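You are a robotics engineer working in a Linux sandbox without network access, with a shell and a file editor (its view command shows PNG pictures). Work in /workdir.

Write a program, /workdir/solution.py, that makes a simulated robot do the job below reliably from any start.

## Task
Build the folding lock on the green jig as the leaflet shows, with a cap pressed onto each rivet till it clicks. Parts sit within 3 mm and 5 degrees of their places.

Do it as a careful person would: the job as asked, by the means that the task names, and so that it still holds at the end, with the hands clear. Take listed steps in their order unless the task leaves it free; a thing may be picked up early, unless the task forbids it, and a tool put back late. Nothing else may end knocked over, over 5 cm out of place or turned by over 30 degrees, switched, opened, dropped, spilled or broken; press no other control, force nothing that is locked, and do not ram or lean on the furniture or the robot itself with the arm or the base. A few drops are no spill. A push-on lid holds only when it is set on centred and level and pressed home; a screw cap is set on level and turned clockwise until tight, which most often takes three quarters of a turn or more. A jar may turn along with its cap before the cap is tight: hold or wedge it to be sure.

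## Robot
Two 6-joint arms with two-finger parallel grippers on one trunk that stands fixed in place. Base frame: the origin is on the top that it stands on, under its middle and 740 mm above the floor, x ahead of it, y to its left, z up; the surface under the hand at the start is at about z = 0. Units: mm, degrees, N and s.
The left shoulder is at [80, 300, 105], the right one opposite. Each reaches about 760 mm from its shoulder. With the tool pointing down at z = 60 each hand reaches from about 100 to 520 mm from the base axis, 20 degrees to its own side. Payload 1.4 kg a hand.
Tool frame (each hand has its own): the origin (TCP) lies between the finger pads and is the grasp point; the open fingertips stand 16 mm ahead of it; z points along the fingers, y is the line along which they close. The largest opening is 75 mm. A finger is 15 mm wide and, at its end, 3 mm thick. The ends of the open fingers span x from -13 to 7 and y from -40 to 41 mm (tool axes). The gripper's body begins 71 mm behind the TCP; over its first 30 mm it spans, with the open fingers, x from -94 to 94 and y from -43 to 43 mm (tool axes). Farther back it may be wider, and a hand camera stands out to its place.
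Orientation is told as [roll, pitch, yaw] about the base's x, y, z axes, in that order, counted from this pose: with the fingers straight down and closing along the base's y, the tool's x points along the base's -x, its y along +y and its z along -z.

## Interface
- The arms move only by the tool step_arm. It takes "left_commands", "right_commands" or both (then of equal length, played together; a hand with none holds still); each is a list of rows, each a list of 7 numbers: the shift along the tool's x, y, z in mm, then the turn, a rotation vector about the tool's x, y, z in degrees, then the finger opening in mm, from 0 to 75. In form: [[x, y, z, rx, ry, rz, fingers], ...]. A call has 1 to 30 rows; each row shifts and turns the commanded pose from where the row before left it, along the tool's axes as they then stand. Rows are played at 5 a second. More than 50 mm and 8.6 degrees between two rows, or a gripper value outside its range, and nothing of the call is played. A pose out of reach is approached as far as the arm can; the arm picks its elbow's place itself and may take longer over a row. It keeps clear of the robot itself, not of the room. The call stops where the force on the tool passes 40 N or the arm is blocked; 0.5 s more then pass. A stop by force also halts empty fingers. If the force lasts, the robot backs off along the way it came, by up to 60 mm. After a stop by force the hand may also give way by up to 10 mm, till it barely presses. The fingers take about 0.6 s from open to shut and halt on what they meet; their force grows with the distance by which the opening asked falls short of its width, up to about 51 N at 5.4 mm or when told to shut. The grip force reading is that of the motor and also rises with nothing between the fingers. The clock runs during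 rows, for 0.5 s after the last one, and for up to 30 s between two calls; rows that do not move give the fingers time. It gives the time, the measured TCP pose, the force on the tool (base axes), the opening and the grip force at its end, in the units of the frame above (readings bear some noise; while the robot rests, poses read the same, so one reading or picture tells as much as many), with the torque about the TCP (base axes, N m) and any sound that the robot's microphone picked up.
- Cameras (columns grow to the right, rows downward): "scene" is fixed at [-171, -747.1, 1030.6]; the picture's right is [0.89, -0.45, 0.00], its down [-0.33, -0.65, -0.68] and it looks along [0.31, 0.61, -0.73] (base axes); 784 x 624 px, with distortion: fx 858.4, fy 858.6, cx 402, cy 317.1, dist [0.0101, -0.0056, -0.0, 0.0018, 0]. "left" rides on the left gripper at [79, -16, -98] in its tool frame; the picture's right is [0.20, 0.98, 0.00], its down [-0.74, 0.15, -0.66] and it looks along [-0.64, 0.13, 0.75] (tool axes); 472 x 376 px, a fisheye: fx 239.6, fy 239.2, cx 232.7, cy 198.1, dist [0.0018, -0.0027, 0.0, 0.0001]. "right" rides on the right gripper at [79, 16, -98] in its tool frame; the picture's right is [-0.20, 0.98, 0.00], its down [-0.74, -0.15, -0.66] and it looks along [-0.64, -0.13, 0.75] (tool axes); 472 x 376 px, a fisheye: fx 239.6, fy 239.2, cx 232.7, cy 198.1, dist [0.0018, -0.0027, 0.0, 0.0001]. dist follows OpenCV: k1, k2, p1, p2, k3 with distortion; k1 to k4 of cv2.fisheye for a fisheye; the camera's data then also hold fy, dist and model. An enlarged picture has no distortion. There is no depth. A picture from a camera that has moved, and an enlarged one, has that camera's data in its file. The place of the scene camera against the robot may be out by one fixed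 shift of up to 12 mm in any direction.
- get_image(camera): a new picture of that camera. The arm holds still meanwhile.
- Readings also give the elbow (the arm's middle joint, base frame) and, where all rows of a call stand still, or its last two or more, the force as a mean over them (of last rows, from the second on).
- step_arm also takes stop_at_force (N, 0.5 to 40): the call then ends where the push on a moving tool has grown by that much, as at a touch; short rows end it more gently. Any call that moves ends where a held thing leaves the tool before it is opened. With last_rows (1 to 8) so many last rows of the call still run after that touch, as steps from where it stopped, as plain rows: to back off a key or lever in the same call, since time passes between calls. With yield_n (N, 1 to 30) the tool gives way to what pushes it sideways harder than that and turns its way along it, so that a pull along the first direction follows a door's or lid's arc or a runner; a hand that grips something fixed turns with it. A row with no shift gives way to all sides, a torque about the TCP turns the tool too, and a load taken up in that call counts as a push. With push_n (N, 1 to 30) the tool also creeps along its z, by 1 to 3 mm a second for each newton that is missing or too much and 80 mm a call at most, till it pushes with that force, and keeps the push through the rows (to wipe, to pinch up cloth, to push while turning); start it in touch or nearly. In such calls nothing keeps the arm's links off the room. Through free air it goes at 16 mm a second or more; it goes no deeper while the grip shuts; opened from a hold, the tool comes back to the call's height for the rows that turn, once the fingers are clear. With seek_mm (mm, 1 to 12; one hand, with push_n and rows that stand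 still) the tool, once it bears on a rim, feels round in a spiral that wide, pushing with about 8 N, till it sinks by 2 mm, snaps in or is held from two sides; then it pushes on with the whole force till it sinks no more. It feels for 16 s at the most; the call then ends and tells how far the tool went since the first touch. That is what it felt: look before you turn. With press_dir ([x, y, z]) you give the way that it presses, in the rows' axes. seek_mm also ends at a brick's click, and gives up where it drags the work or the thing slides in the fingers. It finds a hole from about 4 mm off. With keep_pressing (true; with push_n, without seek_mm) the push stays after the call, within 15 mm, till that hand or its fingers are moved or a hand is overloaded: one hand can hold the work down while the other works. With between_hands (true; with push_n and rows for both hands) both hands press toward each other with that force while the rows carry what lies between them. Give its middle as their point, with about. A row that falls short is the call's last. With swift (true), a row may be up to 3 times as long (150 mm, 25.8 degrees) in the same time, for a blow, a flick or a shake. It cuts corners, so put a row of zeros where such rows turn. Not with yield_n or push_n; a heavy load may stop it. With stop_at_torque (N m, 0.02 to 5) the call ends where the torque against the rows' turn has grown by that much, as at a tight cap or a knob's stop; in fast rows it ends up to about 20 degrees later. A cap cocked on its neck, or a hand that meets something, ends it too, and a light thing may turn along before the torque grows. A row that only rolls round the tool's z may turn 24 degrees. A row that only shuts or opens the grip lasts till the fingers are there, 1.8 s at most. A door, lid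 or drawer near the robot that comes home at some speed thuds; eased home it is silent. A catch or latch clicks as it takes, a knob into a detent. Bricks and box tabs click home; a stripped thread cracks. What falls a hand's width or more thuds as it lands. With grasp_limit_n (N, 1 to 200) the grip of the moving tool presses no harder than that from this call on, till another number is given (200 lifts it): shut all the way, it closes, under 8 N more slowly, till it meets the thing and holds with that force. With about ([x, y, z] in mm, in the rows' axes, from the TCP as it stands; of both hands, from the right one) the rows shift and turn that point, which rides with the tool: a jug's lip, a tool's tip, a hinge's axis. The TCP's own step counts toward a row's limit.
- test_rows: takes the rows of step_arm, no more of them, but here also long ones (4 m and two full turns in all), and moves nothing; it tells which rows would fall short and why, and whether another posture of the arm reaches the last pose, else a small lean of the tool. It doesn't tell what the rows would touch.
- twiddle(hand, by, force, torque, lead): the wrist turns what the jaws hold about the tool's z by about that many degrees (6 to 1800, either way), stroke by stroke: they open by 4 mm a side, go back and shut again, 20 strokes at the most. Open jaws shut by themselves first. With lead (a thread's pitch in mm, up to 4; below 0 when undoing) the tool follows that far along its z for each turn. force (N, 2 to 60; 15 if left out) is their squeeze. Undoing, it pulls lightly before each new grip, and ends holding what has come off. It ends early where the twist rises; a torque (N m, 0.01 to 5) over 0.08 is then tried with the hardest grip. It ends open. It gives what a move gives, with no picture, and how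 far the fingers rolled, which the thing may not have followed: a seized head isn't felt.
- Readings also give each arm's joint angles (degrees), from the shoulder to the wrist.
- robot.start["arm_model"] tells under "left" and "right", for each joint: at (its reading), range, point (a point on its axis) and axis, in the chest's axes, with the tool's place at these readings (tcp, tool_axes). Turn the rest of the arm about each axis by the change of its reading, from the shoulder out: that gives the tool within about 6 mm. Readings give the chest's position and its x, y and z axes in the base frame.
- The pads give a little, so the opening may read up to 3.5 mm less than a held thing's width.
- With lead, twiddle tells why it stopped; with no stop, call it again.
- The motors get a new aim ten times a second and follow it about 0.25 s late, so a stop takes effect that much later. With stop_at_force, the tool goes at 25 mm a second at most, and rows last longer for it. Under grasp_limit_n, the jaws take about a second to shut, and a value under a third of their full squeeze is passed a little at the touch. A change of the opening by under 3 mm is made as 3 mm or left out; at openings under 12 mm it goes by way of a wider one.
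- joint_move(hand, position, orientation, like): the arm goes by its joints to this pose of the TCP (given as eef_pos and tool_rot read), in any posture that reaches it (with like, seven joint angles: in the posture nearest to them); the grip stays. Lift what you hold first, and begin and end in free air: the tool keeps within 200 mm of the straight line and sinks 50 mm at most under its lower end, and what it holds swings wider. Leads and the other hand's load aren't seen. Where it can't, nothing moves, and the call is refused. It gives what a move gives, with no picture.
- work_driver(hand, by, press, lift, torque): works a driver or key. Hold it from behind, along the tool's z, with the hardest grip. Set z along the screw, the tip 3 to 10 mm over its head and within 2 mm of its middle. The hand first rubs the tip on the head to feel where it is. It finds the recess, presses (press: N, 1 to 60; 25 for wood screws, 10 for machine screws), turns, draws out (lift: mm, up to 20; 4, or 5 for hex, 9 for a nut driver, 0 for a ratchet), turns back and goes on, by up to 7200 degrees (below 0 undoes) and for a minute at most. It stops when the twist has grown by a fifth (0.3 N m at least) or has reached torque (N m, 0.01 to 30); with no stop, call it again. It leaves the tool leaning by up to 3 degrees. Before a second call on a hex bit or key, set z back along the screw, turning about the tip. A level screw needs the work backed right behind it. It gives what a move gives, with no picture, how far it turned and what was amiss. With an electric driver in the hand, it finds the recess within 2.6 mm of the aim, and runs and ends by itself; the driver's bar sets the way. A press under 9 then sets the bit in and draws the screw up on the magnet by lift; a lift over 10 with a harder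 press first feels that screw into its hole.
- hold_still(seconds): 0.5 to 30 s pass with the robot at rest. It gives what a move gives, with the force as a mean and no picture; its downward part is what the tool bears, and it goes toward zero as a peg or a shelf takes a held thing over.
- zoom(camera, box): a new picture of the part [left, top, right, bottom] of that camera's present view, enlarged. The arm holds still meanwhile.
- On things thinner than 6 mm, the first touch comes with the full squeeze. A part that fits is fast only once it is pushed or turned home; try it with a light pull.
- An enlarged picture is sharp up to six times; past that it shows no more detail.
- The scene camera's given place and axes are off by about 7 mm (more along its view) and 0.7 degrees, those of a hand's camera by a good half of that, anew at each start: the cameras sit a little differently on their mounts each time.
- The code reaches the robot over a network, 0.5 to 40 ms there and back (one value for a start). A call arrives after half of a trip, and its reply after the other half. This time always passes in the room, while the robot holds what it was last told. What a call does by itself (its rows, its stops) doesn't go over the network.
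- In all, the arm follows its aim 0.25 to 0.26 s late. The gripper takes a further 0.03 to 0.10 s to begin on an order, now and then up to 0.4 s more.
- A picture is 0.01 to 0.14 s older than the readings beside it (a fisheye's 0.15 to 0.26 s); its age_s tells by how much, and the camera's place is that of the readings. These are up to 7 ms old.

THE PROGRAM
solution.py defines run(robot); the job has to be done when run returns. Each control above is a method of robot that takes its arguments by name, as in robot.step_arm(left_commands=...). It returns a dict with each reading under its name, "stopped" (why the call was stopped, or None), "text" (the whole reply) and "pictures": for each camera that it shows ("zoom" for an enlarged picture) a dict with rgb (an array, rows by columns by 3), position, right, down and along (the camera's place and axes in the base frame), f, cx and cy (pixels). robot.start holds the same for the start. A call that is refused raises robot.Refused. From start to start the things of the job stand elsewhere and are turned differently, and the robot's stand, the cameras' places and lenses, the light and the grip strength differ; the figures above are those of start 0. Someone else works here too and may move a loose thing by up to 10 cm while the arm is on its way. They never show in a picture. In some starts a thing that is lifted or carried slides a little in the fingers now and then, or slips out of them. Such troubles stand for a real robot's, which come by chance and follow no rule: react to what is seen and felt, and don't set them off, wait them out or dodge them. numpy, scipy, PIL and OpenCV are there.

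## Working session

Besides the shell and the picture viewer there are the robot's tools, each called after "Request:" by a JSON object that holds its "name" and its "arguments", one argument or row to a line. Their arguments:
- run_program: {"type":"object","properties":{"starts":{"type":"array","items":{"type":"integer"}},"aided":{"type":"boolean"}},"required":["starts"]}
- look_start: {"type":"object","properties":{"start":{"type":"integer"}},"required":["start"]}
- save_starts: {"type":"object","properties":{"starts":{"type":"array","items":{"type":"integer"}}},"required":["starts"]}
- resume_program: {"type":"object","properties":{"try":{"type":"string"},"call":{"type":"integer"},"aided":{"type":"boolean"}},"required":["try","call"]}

Start 0 reads:
t: 0.0
left_eef_pos: [396.6, 296.8, 114.4]
left_tool_rot: [-0.2, 1.4, 0.0]
left_contact_force: [-0.1, 0.3, 1.0]
left_moment: [0.0, -0.02, -0.01]
left_opening: 75.0
left_grip_force: 0.1
left_joint angles: [0.4, 25.7, 0.0, 75.7, 80.0, 89.8, 0.4]
left_elbow: [194.0, 299.0, 342.9]
right_eef_pos: [397.2, -297.9, 120.8]
right_tool_rot: [0.0, 1.8, 0.7]
right_contact_force: [-0.2, 0.0, 0.0]
right_moment: [0.04, -0.01, 0.01]
right_opening: 75.0
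right_grip_force: 0.1
right_joint angles: [0.4, 26.3, 0.0, 73.3, 82.1, 90.0, -0.3]
right_elbow: [197.1, -298.9, 341.9]
chest position: [-0.0, -0.1, 105.1]
chest axes: [[1.0, 0.0, 0.0], [0.0, 1.0, 0.0], [0.0, 0.0, 1.0]]
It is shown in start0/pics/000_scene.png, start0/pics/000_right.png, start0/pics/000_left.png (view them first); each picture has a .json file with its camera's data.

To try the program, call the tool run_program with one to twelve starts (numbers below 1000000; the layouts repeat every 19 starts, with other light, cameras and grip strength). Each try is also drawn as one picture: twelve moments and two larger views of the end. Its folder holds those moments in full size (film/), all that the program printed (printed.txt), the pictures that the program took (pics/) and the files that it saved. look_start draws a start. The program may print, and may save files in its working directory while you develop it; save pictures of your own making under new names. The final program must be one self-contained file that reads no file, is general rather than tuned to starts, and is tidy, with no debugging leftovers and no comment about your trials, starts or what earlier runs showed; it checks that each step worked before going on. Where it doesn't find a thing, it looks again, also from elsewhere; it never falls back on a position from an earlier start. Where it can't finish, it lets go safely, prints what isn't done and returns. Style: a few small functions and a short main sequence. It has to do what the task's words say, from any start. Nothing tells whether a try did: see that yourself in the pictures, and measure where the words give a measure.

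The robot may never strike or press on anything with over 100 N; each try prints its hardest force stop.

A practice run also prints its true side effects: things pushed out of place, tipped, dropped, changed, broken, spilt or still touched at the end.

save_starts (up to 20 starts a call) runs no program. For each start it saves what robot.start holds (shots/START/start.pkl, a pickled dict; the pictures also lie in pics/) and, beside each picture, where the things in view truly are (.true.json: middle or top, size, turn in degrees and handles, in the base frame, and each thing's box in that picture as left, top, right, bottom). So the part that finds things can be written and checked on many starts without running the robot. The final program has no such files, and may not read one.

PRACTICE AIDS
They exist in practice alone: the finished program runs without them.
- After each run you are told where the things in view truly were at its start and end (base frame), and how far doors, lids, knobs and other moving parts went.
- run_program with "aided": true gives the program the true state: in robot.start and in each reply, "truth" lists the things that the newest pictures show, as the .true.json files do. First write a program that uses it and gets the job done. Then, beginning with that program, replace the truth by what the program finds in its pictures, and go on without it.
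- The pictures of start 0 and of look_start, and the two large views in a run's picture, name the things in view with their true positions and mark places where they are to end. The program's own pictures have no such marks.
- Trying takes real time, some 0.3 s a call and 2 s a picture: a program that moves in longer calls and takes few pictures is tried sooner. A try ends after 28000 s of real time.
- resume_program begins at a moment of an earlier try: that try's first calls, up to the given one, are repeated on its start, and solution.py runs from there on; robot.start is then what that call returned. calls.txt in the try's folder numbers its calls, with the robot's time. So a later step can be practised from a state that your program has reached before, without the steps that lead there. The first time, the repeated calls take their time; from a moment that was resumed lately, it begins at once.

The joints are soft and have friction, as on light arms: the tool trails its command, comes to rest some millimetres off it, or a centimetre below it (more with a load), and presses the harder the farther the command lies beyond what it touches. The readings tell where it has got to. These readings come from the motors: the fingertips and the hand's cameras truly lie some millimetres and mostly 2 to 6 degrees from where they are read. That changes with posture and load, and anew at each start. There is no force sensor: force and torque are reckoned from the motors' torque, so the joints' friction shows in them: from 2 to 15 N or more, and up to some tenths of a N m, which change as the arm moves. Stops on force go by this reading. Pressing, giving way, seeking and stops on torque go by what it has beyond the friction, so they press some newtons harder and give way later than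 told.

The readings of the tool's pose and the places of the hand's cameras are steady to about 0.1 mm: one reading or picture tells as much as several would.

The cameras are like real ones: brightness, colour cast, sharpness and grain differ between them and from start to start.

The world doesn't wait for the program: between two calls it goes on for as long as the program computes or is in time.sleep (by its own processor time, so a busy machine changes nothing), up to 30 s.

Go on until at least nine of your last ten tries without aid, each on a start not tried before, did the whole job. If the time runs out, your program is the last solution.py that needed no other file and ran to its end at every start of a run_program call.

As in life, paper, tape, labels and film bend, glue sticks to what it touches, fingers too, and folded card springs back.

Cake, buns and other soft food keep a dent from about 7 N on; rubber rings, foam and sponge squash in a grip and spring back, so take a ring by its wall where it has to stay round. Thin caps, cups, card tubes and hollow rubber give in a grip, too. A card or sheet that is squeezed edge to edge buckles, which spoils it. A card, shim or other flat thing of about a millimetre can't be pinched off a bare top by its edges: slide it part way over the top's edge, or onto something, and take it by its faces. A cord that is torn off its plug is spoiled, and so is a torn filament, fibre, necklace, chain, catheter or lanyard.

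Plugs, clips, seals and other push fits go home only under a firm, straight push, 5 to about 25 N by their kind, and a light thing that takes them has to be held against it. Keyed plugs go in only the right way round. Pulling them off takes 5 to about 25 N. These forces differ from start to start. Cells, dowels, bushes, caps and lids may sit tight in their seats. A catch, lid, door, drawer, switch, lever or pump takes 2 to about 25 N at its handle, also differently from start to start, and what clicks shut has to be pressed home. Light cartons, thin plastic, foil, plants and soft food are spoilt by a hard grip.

```bash
cd /workdir; ls -laR . | head -50; cat start0/pics/*.json; nproc; free -g; python3 -c "import cv2, scipy, numpy; print(cv2.__version__, scipy.__version__, numpy.__version__)"
```

```text
.:
total 16
drwxr-xr-x  4 agent agent 4096 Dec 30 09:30 .
drwxr-xr-x 22 root  root  4096 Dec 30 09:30 ..
drwxr-xr-x  2 agent agent 4096 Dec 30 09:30 pics
drwxr-xr-x  3 agent agent 4096 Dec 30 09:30 start0

./pics:
total 8
drwxr-xr-x 2 agent agent 4096 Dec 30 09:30 .
drwxr-xr-x 4 agent agent 4096 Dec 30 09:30 ..

./start0:
total 12
drwxr-xr-x 3 agent agent 4096 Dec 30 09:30 .
drwxr-xr-x 4 agent agent 4096 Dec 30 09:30 ..
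drwxr-xr-x 2 agent agent 4096 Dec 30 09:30 pics

./start0/pics:
total 1196
drwxr-xr-x 2 agent agent   4096 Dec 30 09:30 .
drwxr-xr-x 3 agent agent   4096 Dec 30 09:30 ..
-rw-r--r-- 1 agent agent    267 Jan  1  1970 000_left.json
-rw-r--r-- 1 agent agent 281879 Jan  1  1970 000_left.png
-rw-r--r-- 1 agent agent    270 Jan  1  1970 000_right.json
-rw-r--r-- 1 agent agent 263680 Jan  1  1970 000_right.png
-rw-r--r-- 1 agent agent    274 Jan  1  1970 000_scene.json
-rw-r--r-- 1 agent agent 651731 Jan  1  1970 000_scene.png
{"position": [320.1, 281.6, 214.7], "right": [-0.2005, 0.9797, 0.0003], "down": [0.7534, 0.1539, 0.6394], "along": [0.6264, 0.1285, -0.7689], "f": 239.6, "cx": 232.7, "cy": 198.1, "fy": 239.2, "dist": [0.0018, -0.0027, 0.0, 0.0001], "model": "fisheye", "age_s": 0.17}{"position": [322.1, -282.3, 220.8], "right": [0.1927, 0.9812, -0.0074], "down": [0.759, -0.1443, 0.6348], "along": [0.6219, -0.1279, -0.7726], "f": 239.6, "cx": 232.7, "cy": 198.1, "fy": 239.2, "dist": [0.0018, -0.0027, 0.0, 0.0001], "model": "fisheye", "age_s": 0.214}{"position": [-171.0, -747.1, 1030.6], "right": [0.8928, -0.4504, 0.0], "down": [-0.3301, -0.6543, -0.6804], "along": [0.3064, 0.6074, -0.7329], "f": 858.4, "cx": 402.0, "cy": 317.1, "fy": 858.6, "dist": [0.0101, -0.0056, -0.0, 0.0018, 0], "model": "radial", "age_s": 0.104}2
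               total        used        free      shared  buff/cache   available
Mem:               3           0           3           0           0           3
Swap:              0           0           0
4.12.0 1.16.1 2.3.5
```

View /workdir/start0/pics/000_scene.png

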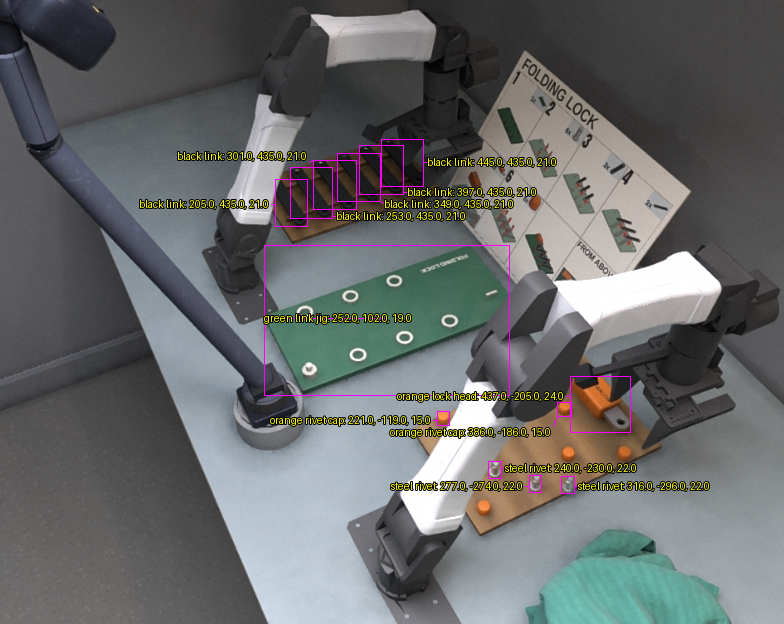

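View /workdir/start0/pics/000_left.png

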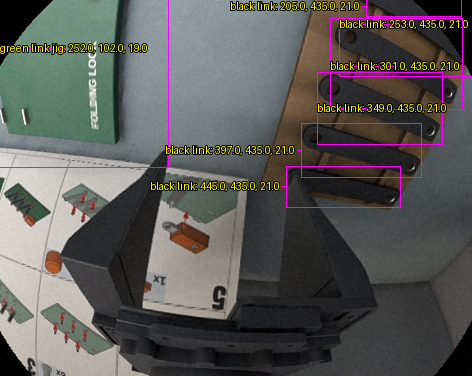

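View /workdir/start0/pics/000_right.png

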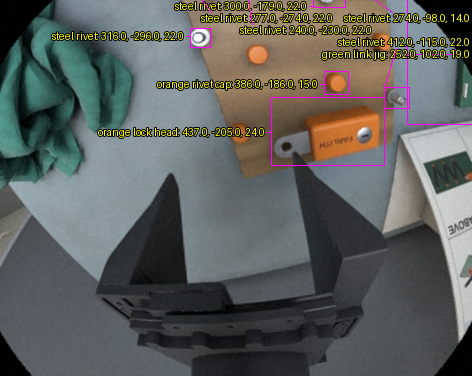

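Request:
{"name": "save_starts", "arguments": {
  "starts": [0,1,2,3,4,5,6,7,8,9,10,11,12,13,14,15,16,17,18]
}}

```text
shots/0: start.pkl, pics/000_scene.true.json, pics/000_right.true.json, pics/000_left.true.json
shots/1: start.pkl, pics/000_scene.true.json, pics/000_right.true.json, pics/000_left.true.json
shots/2: start.pkl, pics/000_scene.true.json, pics/000_right.true.json, pics/000_left.true.json
shots/3: start.pkl, pics/000_scene.true.json, pics/000_right.true.json, pics/000_left.true.json
shots/4: start.pkl, pics/000_scene.true.json, pics/000_right.true.json, pics/000_left.true.json
shots/5: start.pkl, pics/000_scene.true.json, pics/000_right.true.json, pics/000_left.true.json
shots/6: start.pkl, pics/000_scene.true.json, pics/000_right.true.json, pics/000_left.true.json
shots/7: start.pkl, pics/000_scene.true.json, pics/000_right.true.json, pics/000_left.true.json
shots/8: start.pkl, pics/000_scene.true.json, pics/000_right.true.json, pics/000_left.true.json
shots/9: start.pkl, pics/000_scene.true.json, pics/000_right.true.json, pics/000_left.true.json
shots/10: start.pkl, pics/000_scene.true.json, pics/000_right.true.json, pics/000_left.true.json
shots/11: start.pkl, pics/000_scene.true.json, pics/000_right.true.json, pics/000_left.true.json
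shots/12: start.pkl, pics/000_scene.true.json, pics/000_right.true.json, pics/000_left.true.json
shots/13: start.pkl, pics/000_scene.true.json, pics/000_right.true.json, pics/000_left.true.json
shots/14: start.pkl, pics/000_scene.true.json, pics/000_right.true.json, pics/000_left.true.json
shots/15: start.pkl, pics/000_scene.true.json, pics/000_right.true.json, pics/000_left.true.json
shots/16: start.pkl, pics/000_scene.true.json, pics/000_right.true.json, pics/000_left.true.json
shots/17: start.pkl, pics/000_scene.true.json, pics/000_right.true.json, pics/000_left.true.json
shots/18: start.pkl, pics/000_scene.true.json, pics/000_right.true.json, pics/000_left.true.json
```

```bash
cd /workdir; ls -R shots/0; for f in shots/0/pics/*.true.json; do echo $f; cat $f; echo; done; python3 -c "
import pickle
d=pickle.load(open('shots/0/start.pkl','rb'))
for k,v in d.items():
    if k=='pictures':
        for c,p in v.items(): print(c,{a:(b if a!='rgb' else b.shape) for a,b in p.items()})
    else: print(k,':',v)
"
```

```text
shots/0:
pics
start.pkl

shots/0/pics:
000_left.json
000_left.png
000_left.true.json
000_right.json
000_right.png
000_right.true.json
000_scene.json
000_scene.png
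000_scene.true.json
shots/0/pics/000_left.true.json
{"time_s": 0.0, "things": [{"name": "green link jig", "centre": [252.0, 102.0, 19.0], "size": [380.0, 170.0, 37.0], "yaw": 179.0, "tilt": 0, "foot_top_z": [0.0, 37.0], "box": [-37, -68, 168, 167]}, {"name": "steel rivet", "centre": [412.0, -115.0, 22.0], "size": [16.0, 16.0, 25.0], "yaw": 50.0, "tilt": 0, "foot_top_z": [9.0, 34.0]}, {"name": "steel rivet", "centre": [300.0, -179.0, 22.0], "size": [16.0, 16.0, 25.0], "yaw": 56.0, "tilt": 0, "foot_top_z": [9.0, 34.0]}, {"name": "steel rivet", "centre": [277.0, -274.0, 22.0], "size": [16.0, 16.0, 25.0], "yaw": -165.0, "tilt": 0, "foot_top_z": [9.0, 34.0]}, {"name": "steel rivet", "centre": [316.0, -296.0, 22.0], "size": [16.0, 16.0, 25.0], "yaw": -161.0, "tilt": 0, "foot_top_z": [9.0, 34.0]}, {"name": "steel rivet", "centre": [274.0, -98.0, 14.0], "size": [16.0, 16.0, 25.0], "yaw": 56.0, "tilt": 22, "foot_top_z": [-1.0, 30.0]}, {"name": "steel rivet", "centre": [240.0, -230.0, 22.0], "size": [16.0, 16.0, 25.0], "yaw": 109.0, "tilt": 0, "foot_top_z": [9.0, 34.0]}, {"name": "black link", "centre": [205.0, 435.0, 21.0], "size": [149.0, 24.0, 7.0], "yaw": -90.0, "tilt": 0, "foot_top_z": [17.0, 24.0], "box": [366, -50, 461, 16]}, {"name": "black link", "centre": [253.0, 435.0, 21.0], "size": [149.0, 24.0, 7.0], "yaw": -90.0, "tilt": 0, "foot_top_z": [17.0, 24.0], "box": [339, -35, 480, 76]}, {"name": "black link", "centre": [301.0, 435.0, 21.0], "size": [149.0, 24.0, 7.0], "yaw": -90.0, "tilt": 0, "foot_top_z": [17.0, 24.0], "box": [330, 18, 462, 109]}, {"name": "black link", "centre": [349.0, 435.0, 21.0], "size": [149.0, 24.0, 7.0], "yaw": -90.0, "tilt": 0, "foot_top_z": [17.0, 24.0], "box": [317, 72, 442, 144]}, {"name": "black link", "centre": [397.0, 435.0, 21.0], "size":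 [149.0, 24.0, 7.0], "yaw": -90.0, "tilt": 0, "foot_top_z": [17.0, 24.0], "box": [301, 123, 421, 177]}, {"name": "black link", "centre": [445.0, 435.0, 21.0], "size": [149.0, 24.0, 7.0], "yaw": -90.0, "tilt": 0, "foot_top_z": [17.0, 24.0], "box": [286, 166, 400, 207]}, {"name": "orange lock head", "centre": [437.0, -205.0, 24.0], "size": [111.0, 40.0, 30.0], "yaw": -90.0, "tilt": 0, "foot_top_z": [9.0, 39.0]}, {"name": "orange rivet cap", "centre": [386.0, -186.0, 15.0], "size": [18.0, 18.0, 13.0], "yaw": -14.0, "tilt": 0, "foot_top_z": [9.0, 22.0]}, {"name": "orange rivet cap", "centre": [221.0, -119.0, 15.0], "size": [18.0, 18.0, 13.0], "yaw": 22.0, "tilt": 0, "foot_top_z": [9.0, 22.0]}]}
shots/0/pics/000_right.true.json
{"time_s": 0.0, "things": [{"name": "green link jig", "centre": [252.0, 102.0, 19.0], "size": [380.0, 170.0, 37.0], "yaw": 179.0, "tilt": 0, "foot_top_z": [0.0, 37.0], "box": [407, -19, 497, 124]}, {"name": "steel rivet", "centre": [412.0, -115.0, 22.0], "size": [16.0, 16.0, 25.0], "yaw": 50.0, "tilt": 0, "foot_top_z": [9.0, 34.0], "box": [384, 87, 409, 108]}, {"name": "steel rivet", "centre": [300.0, -179.0, 22.0], "size": [16.0, 16.0, 25.0], "yaw": 56.0, "tilt": 0, "foot_top_z": [9.0, 34.0], "box": [313, -18, 345, 7]}, {"name": "steel rivet", "centre": [277.0, -274.0, 22.0], "size": [16.0, 16.0, 25.0], "yaw": -165.0, "tilt": 0, "foot_top_z": [9.0, 34.0], "box": [201, -21, 222, -1]}, {"name": "steel rivet", "centre": [316.0, -296.0, 22.0], "size": [16.0, 16.0, 25.0], "yaw": -161.0, "tilt": 0, "foot_top_z": [9.0, 34.0], "box": [190, 28, 210, 47]}, {"name": "steel rivet", "centre": [274.0, -98.0, 14.0], "size": [16.0, 16.0, 25.0], "yaw": 56.0, "tilt": 22, "foot_top_z": [-1.0, 30.0], "box": [367, -47, 418, -6]}, {"name": "steel rivet", "centre": [240.0,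 -230.0, 22.0], "size": [16.0, 16.0, 25.0], "yaw": 109.0, "tilt": 0, "foot_top_z": [9.0, 34.0], "box": [240, -71, 264, -48]}, {"name": "black link", "centre": [205.0, 435.0, 21.0], "size": [149.0, 24.0, 7.0], "yaw": -90.0, "tilt": 0, "foot_top_z": [17.0, 24.0]}, {"name": "black link", "centre": [253.0, 435.0, 21.0], "size": [149.0, 24.0, 7.0], "yaw": -90.0, "tilt": 0, "foot_top_z": [17.0, 24.0]}, {"name": "black link", "centre": [301.0, 435.0, 21.0], "size": [149.0, 24.0, 7.0], "yaw": -90.0, "tilt": 0, "foot_top_z": [17.0, 24.0]}, {"name": "black link", "centre": [349.0, 435.0, 21.0], "size": [149.0, 24.0, 7.0], "yaw": -90.0, "tilt": 0, "foot_top_z": [17.0, 24.0]}, {"name": "black link", "centre": [397.0, 435.0, 21.0], "size": [149.0, 24.0, 7.0], "yaw": -90.0, "tilt": 0, "foot_top_z": [17.0, 24.0]}, {"name": "black link", "centre": [445.0, 435.0, 21.0], "size": [149.0, 24.0, 7.0], "yaw": -90.0, "tilt": 0, "foot_top_z": [17.0, 24.0]}, {"name": "orange lock head", "centre": [437.0, -205.0, 24.0], "size": [111.0, 40.0, 30.0], "yaw": -90.0, "tilt": 0, "foot_top_z": [9.0, 39.0], "box": [271, 97, 384, 165]}, {"name": "orange rivet cap", "centre": [386.0, -186.0, 15.0], "size": [18.0, 18.0, 13.0], "yaw": -14.0, "tilt": 0, "foot_top_z": [9.0, 22.0], "box": [324, 71, 348, 94]}, {"name": "orange rivet cap", "centre": [221.0, -119.0, 15.0], "size": [18.0, 18.0, 13.0], "yaw": 22.0, "tilt": 0, "foot_top_z": [9.0, 22.0]}]}
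shots/0/pics/000_scene.true.json
{"time_s": 0.0, "things": [{"name": "green link jig", "centre": [252.0, 102.0, 19.0], "size": [380.0, 170.0, 37.0], "yaw": 179.0, "tilt": 0, "foot_top_z": [0.0, 37.0], "box": [264, 245, 509, 395]}, {"name": "steel rivet", "centre": [412.0, -115.0, 22.0], "size": [16.0, 16.0, 25.0], "yaw": 50.0, "tilt": 0, "foot_top_z": [9.0, 34.0]}, {"name": "steel rivet", "centre": [300.0, -179.0, 22.0], "size": [16.0, 16.0, 25.0], "yaw": 56.0, "tilt": 0, "foot_top_z": [9.0, 34.0]}, {"name": "steel rivet", "centre": [277.0, -274.0, 22.0], "size": [16.0, 16.0, 25.0], "yaw": -165.0, "tilt": 0, "foot_top_z": [9.0, 34.0], "box": [529, 475, 541, 492]}, {"name": "steel rivet", "centre": [316.0, -296.0, 22.0], "size": [16.0, 16.0, 25.0], "yaw": -161.0, "tilt": 0, "foot_top_z": [9.0, 34.0], "box": [561, 476, 574, 493]}, {"name": "steel rivet", "centre": [274.0, -98.0, 14.0], "size": [16.0, 16.0, 25.0], "yaw": 56.0, "tilt": 22, "foot_top_z": [-1.0, 30.0]}, {"name": "steel rivet", "centre": [240.0, -230.0, 22.0], "size": [16.0, 16.0, 25.0], "yaw": 109.0, "tilt": 0, "foot_top_z": [9.0, 34.0], "box": [488, 461, 501, 478]}, {"name": "black link", "centre": [205.0, 435.0, 21.0], "size": [149.0, 24.0, 7.0], "yaw": -90.0, "tilt": 0, "foot_top_z": [17.0, 24.0], "box": [275, 179, 307, 226]}, {"name": "black link", "centre": [253.0, 435.0, 21.0], "size": [149.0, 24.0, 7.0], "yaw": -90.0, "tilt": 0, "foot_top_z": [17.0, 24.0], "box": [290, 167, 332, 218]}, {"name": "black link", "centre": [301.0, 435.0, 21.0], "size": [149.0, 24.0, 7.0], "yaw": -90.0, "tilt": 0, "foot_top_z": [17.0, 24.0], "box": [313, 160, 356, 209]}, {"name": "black link", "centre": [349.0, 435.0, 21.0], "size": [149.0, 24.0, 7.0], "yaw": -90.0, "tilt": 0, "foot_top_z": [17.0, 24.0], "box": [337, 153, 380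, 201]}, {"name": "black link", "centre": [397.0, 435.0, 21.0], "size": [149.0, 24.0, 7.0], "yaw": -90.0, "tilt": 0, "foot_top_z": [17.0, 24.0], "box": [359, 145, 403, 194]}, {"name": "black link", "centre": [445.0, 435.0, 21.0], "size": [149.0, 24.0, 7.0], "yaw": -90.0, "tilt": 0, "foot_top_z": [17.0, 24.0], "box": [381, 139, 423, 186]}, {"name": "orange lock head", "centre": [437.0, -205.0, 24.0], "size": [111.0, 40.0, 30.0], "yaw": -90.0, "tilt": 0, "foot_top_z": [9.0, 39.0], "box": [570, 376, 630, 432]}, {"name": "orange rivet cap", "centre": [386.0, -186.0, 15.0], "size": [18.0, 18.0, 13.0], "yaw": -14.0, "tilt": 0, "foot_top_z": [9.0, 22.0], "box": [557, 402, 571, 416]}, {"name": "orange rivet cap", "centre": [221.0, -119.0, 15.0], "size": [18.0, 18.0, 13.0], "yaw": 22.0, "tilt": 0, "foot_top_z": [9.0, 22.0], "box": [437, 411, 449, 425]}]}
stopped : None
text : t: 0.0
left_eef_pos: [396.6, 296.8, 114.4]
left_tool_rot: [-0.2, 1.4, 0.0]
left_contact_force: [-0.1, 0.3, 1.0]
left_moment: [0.0, -0.02, -0.01]
left_opening: 75.0
left_grip_force: 0.1
left_joint angles: [0.4, 25.7, 0.0, 75.7, 80.0, 89.8, 0.4]
left_elbow: [194.0, 299.0, 342.9]
right_eef_pos: [397.2, -297.9, 120.8]
right_tool_rot: [0.0, 1.8, 0.7]
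right_contact_force: [-0.2, 0.0, 0.0]
right_moment: [0.04, -0.01, 0.01]
right_opening: 75.0
right_grip_force: 0.1
right_joint angles: [0.4, 26.3, 0.0, 73.3, 82.1, 90.0, -0.3]
right_elbow: [197.1, -298.9, 341.9]
chest position: [-0.0, -0.1, 105.1]
chest axes: [[1.0, 0.0, 0.0], [0.0, 1.0, 0.0], [0.0, 0.0, 1.0]]
t : 0.0
left_eef_pos : [396.6, 296.8, 114.4]
left_tool_rot : [-0.2, 1.4, 0.0]
left_contact_force : [-0.1, 0.3, 1.0]
left_moment : [0.0, -0.02, -0.01]
left_opening : 75.0
left_grip_force : 0.1
left_joint angles : [0.4, 25.7, 0.0, 75.7, 80.0, 89.8, 0.4]
left_elbow : [194.0, 299.0, 342.9]
right_eef_pos : [397.2, -297.9, 120.8]
right_tool_rot : [0.0, 1.8, 0.7]
right_contact_force : [-0.2, 0.0, 0.0]
right_moment : [0.04, -0.01, 0.01]
right_opening : 75.0
right_grip_force : 0.1
right_joint angles : [0.4, 26.3, 0.0, 73.3, 82.1, 90.0, -0.3]
right_elbow : [197.1, -298.9, 341.9]
chest position : [-0.0, -0.1, 105.1]
chest axes : [[1.0, 0.0, 0.0], [0.0, 1.0, 0.0], [0.0, 0.0, 1.0]]
scene {'position': array([-171. , -747.1, 1030.6]), 'right': array([ 0.8928, -0.4504,  0.    ]), 'down': array([-0.3301, -0.6543, -0.6804]), 'along': array([ 0.3064,  0.6074, -0.7329]), 'f': 858.4, 'cx': 402.0, 'cy': 317.1, 'fy': 858.6, 'dist': array([ 0.0101, -0.0056, -0.    ,  0.0018,  0.    ]), 'model': 'radial', 'age_s': 0.104, 'rgb': (624, 784, 3)}
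right {'position': array([ 322.1, -282.3,  220.8]), 'right': array([ 0.1927,  0.9812, -0.0074]), 'down': array([ 0.759 , -0.1443,  0.6348]), 'along': array([ 0.6219, -0.1279, -0.7726]), 'f': 239.6, 'cx': 232.7, 'cy': 198.1, 'fy': 239.2, 'dist': array([ 0.0018, -0.0027,  0.    ,  0.0001]), 'model': 'fisheye', 'age_s': 0.214, 'rgb': (376, 472, 3)}
left {'position': array([320.1, 281.6, 214.7]), 'right': array([-2.005e-01,  9.797e-01,  3.000e-04]), 'down': array([0.7534, 0.1539, 0.6394]), 'along': array([ 0.6264,  0.1285, -0.7689]), 'f': 239.6, 'cx': 232.7, 'cy': 198.1, 'fy': 239.2, 'dist': array([ 0.0018, -0.0027,  0.    ,  0.0001]), 'model': 'fisheye', 'age_s': 0.17, 'rgb': (376, 472, 3)}
arm_model : {'left': {'at': [0.39, 25.68, 0.0, 75.67, 80.03, 89.83, 0.39], 'range': [[-148.0, 173.0], [-88.0, 118.0], [0.0, 0.0], [2.0, 175.0], [-88.0, 88.0], [2.0, 178.0], [-118.0, 118.0]], 'point': [[60.0, 300.0, -40.9], [80.0, 299.8, 0.0], [80.0, 299.8, 0.0], [194.4, 299.1, 238.0], [446.4, 297.3, 248.6], [484.1, 297.1, 173.6], [443.8, 297.3, 139.3]], 'axis': [[0.0, 0.0, -1.0], [0.0068, 1.0, 0.0], [0.0, 0.0, 0.0], [0.0068, 1.0, 0.0], [0.0068, 1.0, 0.0], [0.9997, -0.0068, -0.0241], [0.0241, 0.0028, 0.9997]], 'slides': [False, False, False, False, False, False, False], 'tcp': [396.6, 296.9, 9.4], 'tool_axes': [[-0.9997, 0.0, 0.0241], [-0.0001, 1.0, -0.0028], [-0.0241, -0.0028, -0.9997]]}, 'right': {'at': [0.42, 26.34, 0.0, 73.32, 82.11, 90.03, -0.32], 'range': [[-148.0, 173.0], [-88.0, 118.0], [0.0, 0.0], [2.0, 175.0], [-88.0, 88.0], [2.0, 178.0], [-118.0, 118.0]], 'point': [[60.0, -300.0, -40.9], [80.0, -299.8, 0.0], [80.0, -299.8, 0.0], [197.1, -299.0, 236.6], [448.7, -297.1, 254.6], [485.9, -296.9, 179.5], [445.4, -297.2, 145.4]], 'axis': [[0.0, 0.0, 1.0], [-0.0074, 1.0, 0.0], [0.0, 0.0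, 0.0], [-0.0074, 1.0, 0.0], [-0.0074, 1.0, 0.0], [-0.9995, -0.0074, 0.031], [-0.031, -0.0008, -0.9995]], 'slides': [False, False, False, False, False, False, False], 'tcp': [397.3, -297.9, 15.8], 'tool_axes': [[-0.9994, -0.0129, 0.031], [-0.0129, 0.9999, -0.0004], [-0.031, -0.0008, -0.9995]]}}
```

```bash
cd /workdir; cat > mont.py <<'E'
import sys, cv2, numpy as np
def mont(files, out, cols=3, scale=1.0):
    ims=[cv2.imread(f) for f in files]
    h=max(i.shape[0] for i in ims); w=max(i.shape[1] for i in ims)
    rows=(len(ims)+cols-1)//cols
    M=np.zeros((rows*h,cols*w,3),np.uint8)
    for k,(i,f) in enumerate(zip(ims,files)):
        r,c=divmod(k,cols); M[r*h:r*h+i.shape[0],c*w:c*w+i.shape[1]]=i
        cv2.putText(M,f[-28:],(c*w+4,r*h+14),0,0.45,(0,255,255),1)
    if scale!=1: M=cv2.resize(M,None,fx=scale,fy=scale,interpolation=cv2.INTER_AREA if scale<1 else cv2.INTER_CUBIC)
    cv2.imwrite(out,M)
if __name__=='__main__':
    mont(sys.argv[4:],sys.argv[1],int(sys.argv[2]),float(sys.argv[3]))
E
mkdir -p tmp; python3 mont.py tmp/m1.png 3 0.8 shots/{1,2,3,4,5,6}/pics/000_scene.png
python3 - <<'E'
import json
for s in range(19):
    T=json.load(open(f'shots/{s}/pics/000_scene.true.json'))['things']
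    print('--',s)
    by={}
    for t in T: by.setdefault(t['name'],[]).append(t)
    for n,l in by.items():
        print('  ',n,l[0]['size'],[(tuple(int(c) for c in t['centre']),int(t['yaw']),t['tilt']) if n in('green link jig','orange lock head') or (n=='black link' and i in (0,len(l)-1)) else tuple(int(c) for c in t['centre'][:2])+((('T',t['tilt']),) if t['tilt'] else ()) for i,t in enumerate(l)])
E
```

```text
-- 0
   green link jig [380.0, 170.0, 37.0] [((252, 102, 19), 179, 0)]
   steel rivet [16.0, 16.0, 25.0] [(412, -115), (300, -179), (277, -274), (316, -296), (274, -98, ('T', 22)), (240, -230)]
   black link [149.0, 24.0, 7.0] [((205, 435, 21), -90, 0), (253, 435), (301, 435), (349, 435), (397, 435), ((445, 435, 21), -90, 0)]
   orange lock head [111.0, 40.0, 30.0] [((437, -205, 24), -90, 0)]
   orange rivet cap [18.0, 18.0, 13.0] [(386, -186), (221, -119)]
-- 1
   green link jig [380.0, 170.0, 37.0] [((355, 65, 19), -90, 0)]
   steel rivet [16.0, 16.0, 25.0] [(289, -315), (266, -254), (301, -375, ('T', 99)), (474, -226), (302, -205), (394, -345)]
   black link [149.0, 24.0, 7.0] [((255, 385, 21), -90, 0), (303, 385), (351, 385), (399, 385), (447, 385), ((495, 385, 21), -90, 0)]
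   orange lock head [111.0, 40.0, 30.0] [((493, -340, 24), -22, 0)]
   orange rivet cap [18.0, 18.0, 13.0] [(242, -343), (194, -383, ('T', 87))]
-- 2
   green link jig [380.0, 170.0, 37.0] [((305, 115, 19), -90, 0)]
   steel rivet [16.0, 16.0, 25.0] [(271, -179), (291, -297), (326, -325, ('T', 99)), (253, -324, ('T', 99)), (496, -122, ('T', 99)), (378, -265)]
   black link [149.0, 24.0, 7.0] [((205, 435, 21), -90, 0), (253, 435), (301, 435), (349, 435), (397, 435), ((445, 435, 21), -90, 0)]
   orange lock head [111.0, 40.0, 30.0] [((437, -205, 24), -90, 0)]
   orange rivet cap [18.0, 18.0, 13.0] [(293, -136), (308, -190)]
-- 3
   green link jig [380.0, 170.0, 37.0] [((305, 15, 19), -90, 0)]
   steel rivet [16.0, 16.0, 25.0] [(244, -221), (189, -187, ('T', 99)), (459, -408), (209, -320), (302, -425, ('T', 99)), (262, -410)]
   black link [149.0, 24.0, 7.0] [((205, 335, 21), -90, 0), (253, 335), (301, 335), (349, 335), (397, 335), ((445, 335, 21), -90, 0)]
   orange lock head [111.0, 40.0, 30.0] [((465, -259, 24), -31, 0)]
   orange rivet cap [18.0, 18.0, 13.0] [(294, -264), (253, -349)]
-- 4
   green link jig [380.0, 170.0, 37.0] [((305, 15, 19), -90, 0)]
   steel rivet [16.0, 16.0, 25.0] [(184, -409), (197, -273), (273, -410), (361, -271), (484, -231), (269, -354)]
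   black link [149.0, 24.0, 7.0] [((205, 335, 21), -90, 0), (253, 335), (301, 335), (349, 335), (397, 335), ((445, 335, 21), -90, 0)]
   orange lock head [111.0, 40.0, 30.0] [((472, -316, 25), -163, 10)]
   orange rivet cap [18.0, 18.0, 13.0] [(375, -375), (267, -226)]
-- 5
   green link jig [380.0, 170.0, 37.0] [((355, 65, 19), -90, 0)]
   steel rivet [16.0, 16.0, 25.0] [(362, -254), (380, -303), (226, -134, ('T', 99)), (504, -171), (332, -163), (449, -200)]
   black link [149.0, 24.0, 7.0] [((255, 385, 21), -90, 0), (303, 385), (351, 385), (399, 385), (447, 385), ((495, 385, 21), -90, 0)]
   orange lock head [111.0, 40.0, 30.0] [((510, -325, 24), 163, 0)]
   orange rivet cap [18.0, 18.0, 13.0] [(325, -252), (283, -379, ('T', 180))]
-- 6
   green link jig [380.0, 170.0, 37.0] [((355, 165, 19), -90, 0)]
   steel rivet [16.0, 16.0, 25.0] [(263, -281, ('T', 99)), (427, -248), (345, -240), (399, -115), (418, -41, ('T', 99)), (308, -43, ('T', 99))]
   black link [149.0, 24.0, 7.0] [((255, 485, 21), -90, 0), (303, 485), (351, 485), (399, 485), (447, 485), ((495, 485, 21), -90, 0)]
   orange lock head [111.0, 40.0, 30.0] [((546, -203, 20), -50, 11)]
   orange rivet cap [18.0, 18.0, 13.0] [(231, -200), (266, -121)]
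-- 7
   green link jig [380.0, 170.0, 37.0] [((311, -111, 19), -177, 0)]
   steel rivet [16.0, 16.0, 25.0] [(391, -427), (300, -456), (324, -388), (536, -355, ('T', 99)), (425, -322), (331, -310)]
   black link [149.0, 24.0, 7.0] [((255, 285, 21), -90, 0), (303, 285), (351, 285), (399, 285), (447, 285), ((495, 285, 21), -90, 0)]
   orange lock head [111.0, 40.0, 30.0] [((476, -363, 24), -86, 0)]
   orange rivet cap [18.0, 18.0, 13.0] [(492, -250), (326, -268)]
-- 8
   green link jig [380.0, 170.0, 37.0] [((355, 65, 19), -90, 0)]
   steel rivet [16.0, 16.0, 25.0] [(332, -348), (345, -256), (355, -202), (494, -337), (237, -378, ('T', 99)), (430, -215)]
   black link [149.0, 24.0, 7.0] [((255, 385, 21), -90, 0), (303, 385), (351, 385), (399, 385), (447, 385), ((495, 385, 21), -90, 0)]
   orange lock head [111.0, 40.0, 30.0] [((487, -255, 24), -90, 0)]
   orange rivet cap [18.0, 18.0, 13.0] [(477, -130, ('T', 180)), (240, -162)]
-- 9
   green link jig [380.0, 170.0, 37.0] [((355, 65, 19), -90, 0)]
   steel rivet [16.0, 16.0, 25.0] [(435, -142, ('T', 99)), (379, -343), (275, -371, ('T', 99)), (552, -179, ('T', 99)), (414, -193), (445, -326)]
   black link [149.0, 24.0, 7.0] [((255, 385, 21), -90, 0), (303, 385), (351, 385), (399, 385), (447, 385), ((495, 385, 21), -90, 0)]
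   orange lock head [111.0, 40.0, 30.0] [((514, -321, 24), 108, 0)]
   orange rivet cap [18.0, 18.0, 13.0] [(461, -231), (495, -220)]
-- 10
   green link jig [380.0, 170.0, 37.0] [((355, 65, 19), -90, 0)]
   steel rivet [16.0, 16.0, 25.0] [(419, -306), (289, -235), (328, -276), (402, -150), (264, -348), (325, -165)]
   black link [149.0, 24.0, 7.0] [((255, 385, 21), -90, 0), (303, 385), (351, 385), (399, 385), (447, 385), ((495, 385, 21), -90, 0)]
   orange lock head [111.0, 40.0, 30.0] [((487, -255, 24), -90, 0)]
   orange rivet cap [18.0, 18.0, 13.0] [(253, -185), (353, -324)]
-- 11
   green link jig [380.0, 170.0, 37.0] [((305, 15, 19), -90, 0)]
   steel rivet [16.0, 16.0, 25.0] [(426, -223), (292, -341), (330, -322), (291, -257), (202, -359)]
   black link [149.0, 24.0, 7.0] [((205, 335, 21), -90, 0), (253, 335), (301, 335), (349, 335), (397, 335), ((445, 335, 21), -90, 0)]
   orange lock head [111.0, 40.0, 30.0] [((496, -341, 20), 63, 11)]
   orange rivet cap [18.0, 18.0, 13.0] [(209, -399), (287, -211), (244, -361)]
-- 12
   green link jig [380.0, 170.0, 37.0] [((355, 65, 19), -90, 0)]
   steel rivet [16.0, 16.0, 25.0] [(241, -174), (366, -357), (240, -318), (307, -254), (369, -232), (335, -169)]
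   black link [149.0, 24.0, 7.0] [((255, 385, 21), -90, 0), (303, 385), (351, 385), (399, 385), (447, 385), ((495, 385, 21), -90, 0)]
   orange lock head [111.0, 40.0, 30.0] [((475, -270, 24), -93, 0)]
   orange rivet cap [18.0, 18.0, 13.0] [(445, -177), (337, -279)]
-- 13
   green link jig [380.0, 170.0, 37.0] [((304, -11, 19), -174, 0)]
   steel rivet [16.0, 16.0, 25.0] [(340, -377, ('T', 99)), (505, -328), (291, -229), (413, -307), (347, -296), (303, -268)]
   black link [149.0, 24.0, 7.0] [((255, 385, 21), -90, 0), (303, 385), (351, 385), (399, 385), (447, 385), ((495, 385, 21), -90, 0)]
   orange lock head [111.0, 40.0, 30.0] [((490, -230, 24), -42, 0)]
   orange rivet cap [18.0, 18.0, 13.0] [(361, -195), (257, -305)]
-- 14
   green link jig [380.0, 170.0, 37.0] [((305, 15, 19), -90, 0)]
   steel rivet [16.0, 16.0, 25.0] [(194, -422, ('T', 99)), (332, -399), (275, -267), (306, -221), (327, -349)]
   black link [149.0, 24.0, 7.0] [((205, 335, 21), -90, 0), (253, 335), (301, 335), (349, 335), (397, 335), ((445, 335, 21), -90, 0)]
   orange lock head [111.0, 40.0, 30.0] [((461, -270, 24), 21, 0)]
   orange rivet cap [18.0, 18.0, 13.0] [(234, -296), (354, -279), (410, -384)]
-- 15
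   green link jig [380.0, 170.0, 37.0] [((355, 115, 19), -90, 0)]
   steel rivet [16.0, 16.0, 25.0] [(299, -172), (301, -260), (431, -151), (484, -146), (372, -212), (252, -148)]
   black link [149.0, 24.0, 7.0] [((255, 435, 21), -90, 0), (303, 435), (351, 435), (399, 435), (447, 435), ((495, 435, 21), -90, 0)]
   orange lock head [111.0, 40.0, 30.0] [((489, -230, 24), -94, 0)]
   orange rivet cap [18.0, 18.0, 13.0] [(351, -286), (248, -104)]
-- 16
   green link jig [380.0, 170.0, 37.0] [((306, -39, 19), -94, 0)]
   steel rivet [16.0, 16.0, 25.0] [(388, -477, ('T', 99)), (320, -374), (415, -404), (379, -310), (299, -446), (307, -415)]
   black link [149.0, 24.0, 7.0] [((255, 285, 21), -90, 0), (303, 285), (351, 285), (399, 285), (447, 285), ((495, 285, 21), -90, 0)]
   orange lock head [111.0, 40.0, 30.0] [((527, -328, 24), 125, 11)]
   orange rivet cap [18.0, 18.0, 13.0] [(428, -485, ('T', 180)), (284, -312)]
-- 17
   green link jig [380.0, 170.0, 37.0] [((305, 65, 19), -90, 0)]
   steel rivet [16.0, 16.0, 25.0] [(265, -215), (221, -293), (424, -173), (219, -218), (271, -300)]
   black link [149.0, 24.0, 7.0] [((205, 385, 21), -90, 0), (253, 385), (301, 385), (349, 385), (397, 385), ((445, 385, 21), -90, 0)]
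   orange lock head [111.0, 40.0, 30.0] [((433, -261, 24), -89, 0)]
   orange rivet cap [18.0, 18.0, 13.0] [(330, -151), (234, -172), (337, -339)]
-- 18
   green link jig [380.0, 170.0, 37.0] [((304, 64, 19), 43, 0)]
   steel rivet [16.0, 16.0, 25.0] [(484, -192), (323, -192), (247, -204), (270, -379, ('T', 99)), (402, -178), (361, -376, ('T', 99))]
   black link [149.0, 24.0, 7.0] [((255, 385, 21), -90, 0), (303, 385), (351, 385), (399, 385), (447, 385), ((495, 385, 21), -90, 0)]
   orange lock head [111.0, 40.0, 30.0] [((482, -293, 24), -97, 0)]
   orange rivet cap [18.0, 18.0, 13.0] [(275, -283), (311, -311)]
```

View /workdir/tmp/m1.png

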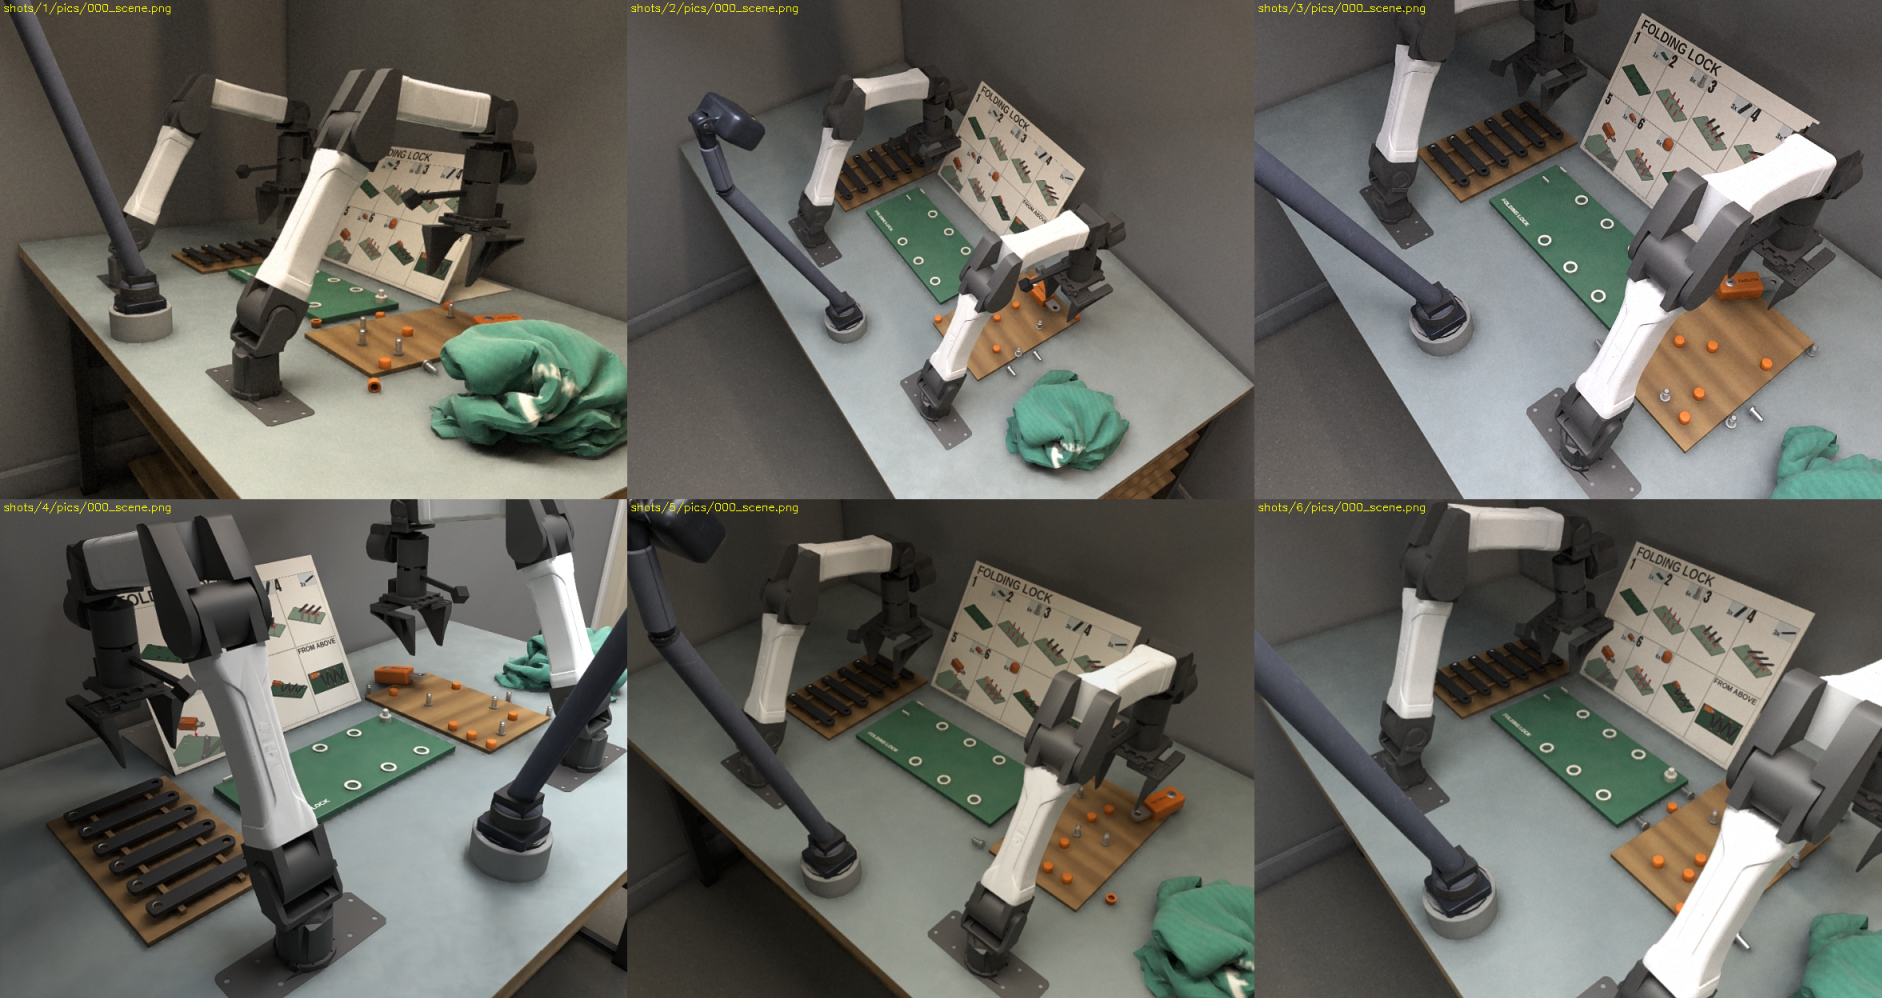

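```bash
cd /workdir; python3 mont.py tmp/m1.png 3 0.8 shots/{7,8,9,10,11,12}/pics/000_scene.png; python3 mont.py tmp/m2.png 3 0.8 shots/{13,14,15,16,17,18}/pics/000_scene.png
```

```text
(no output)
```

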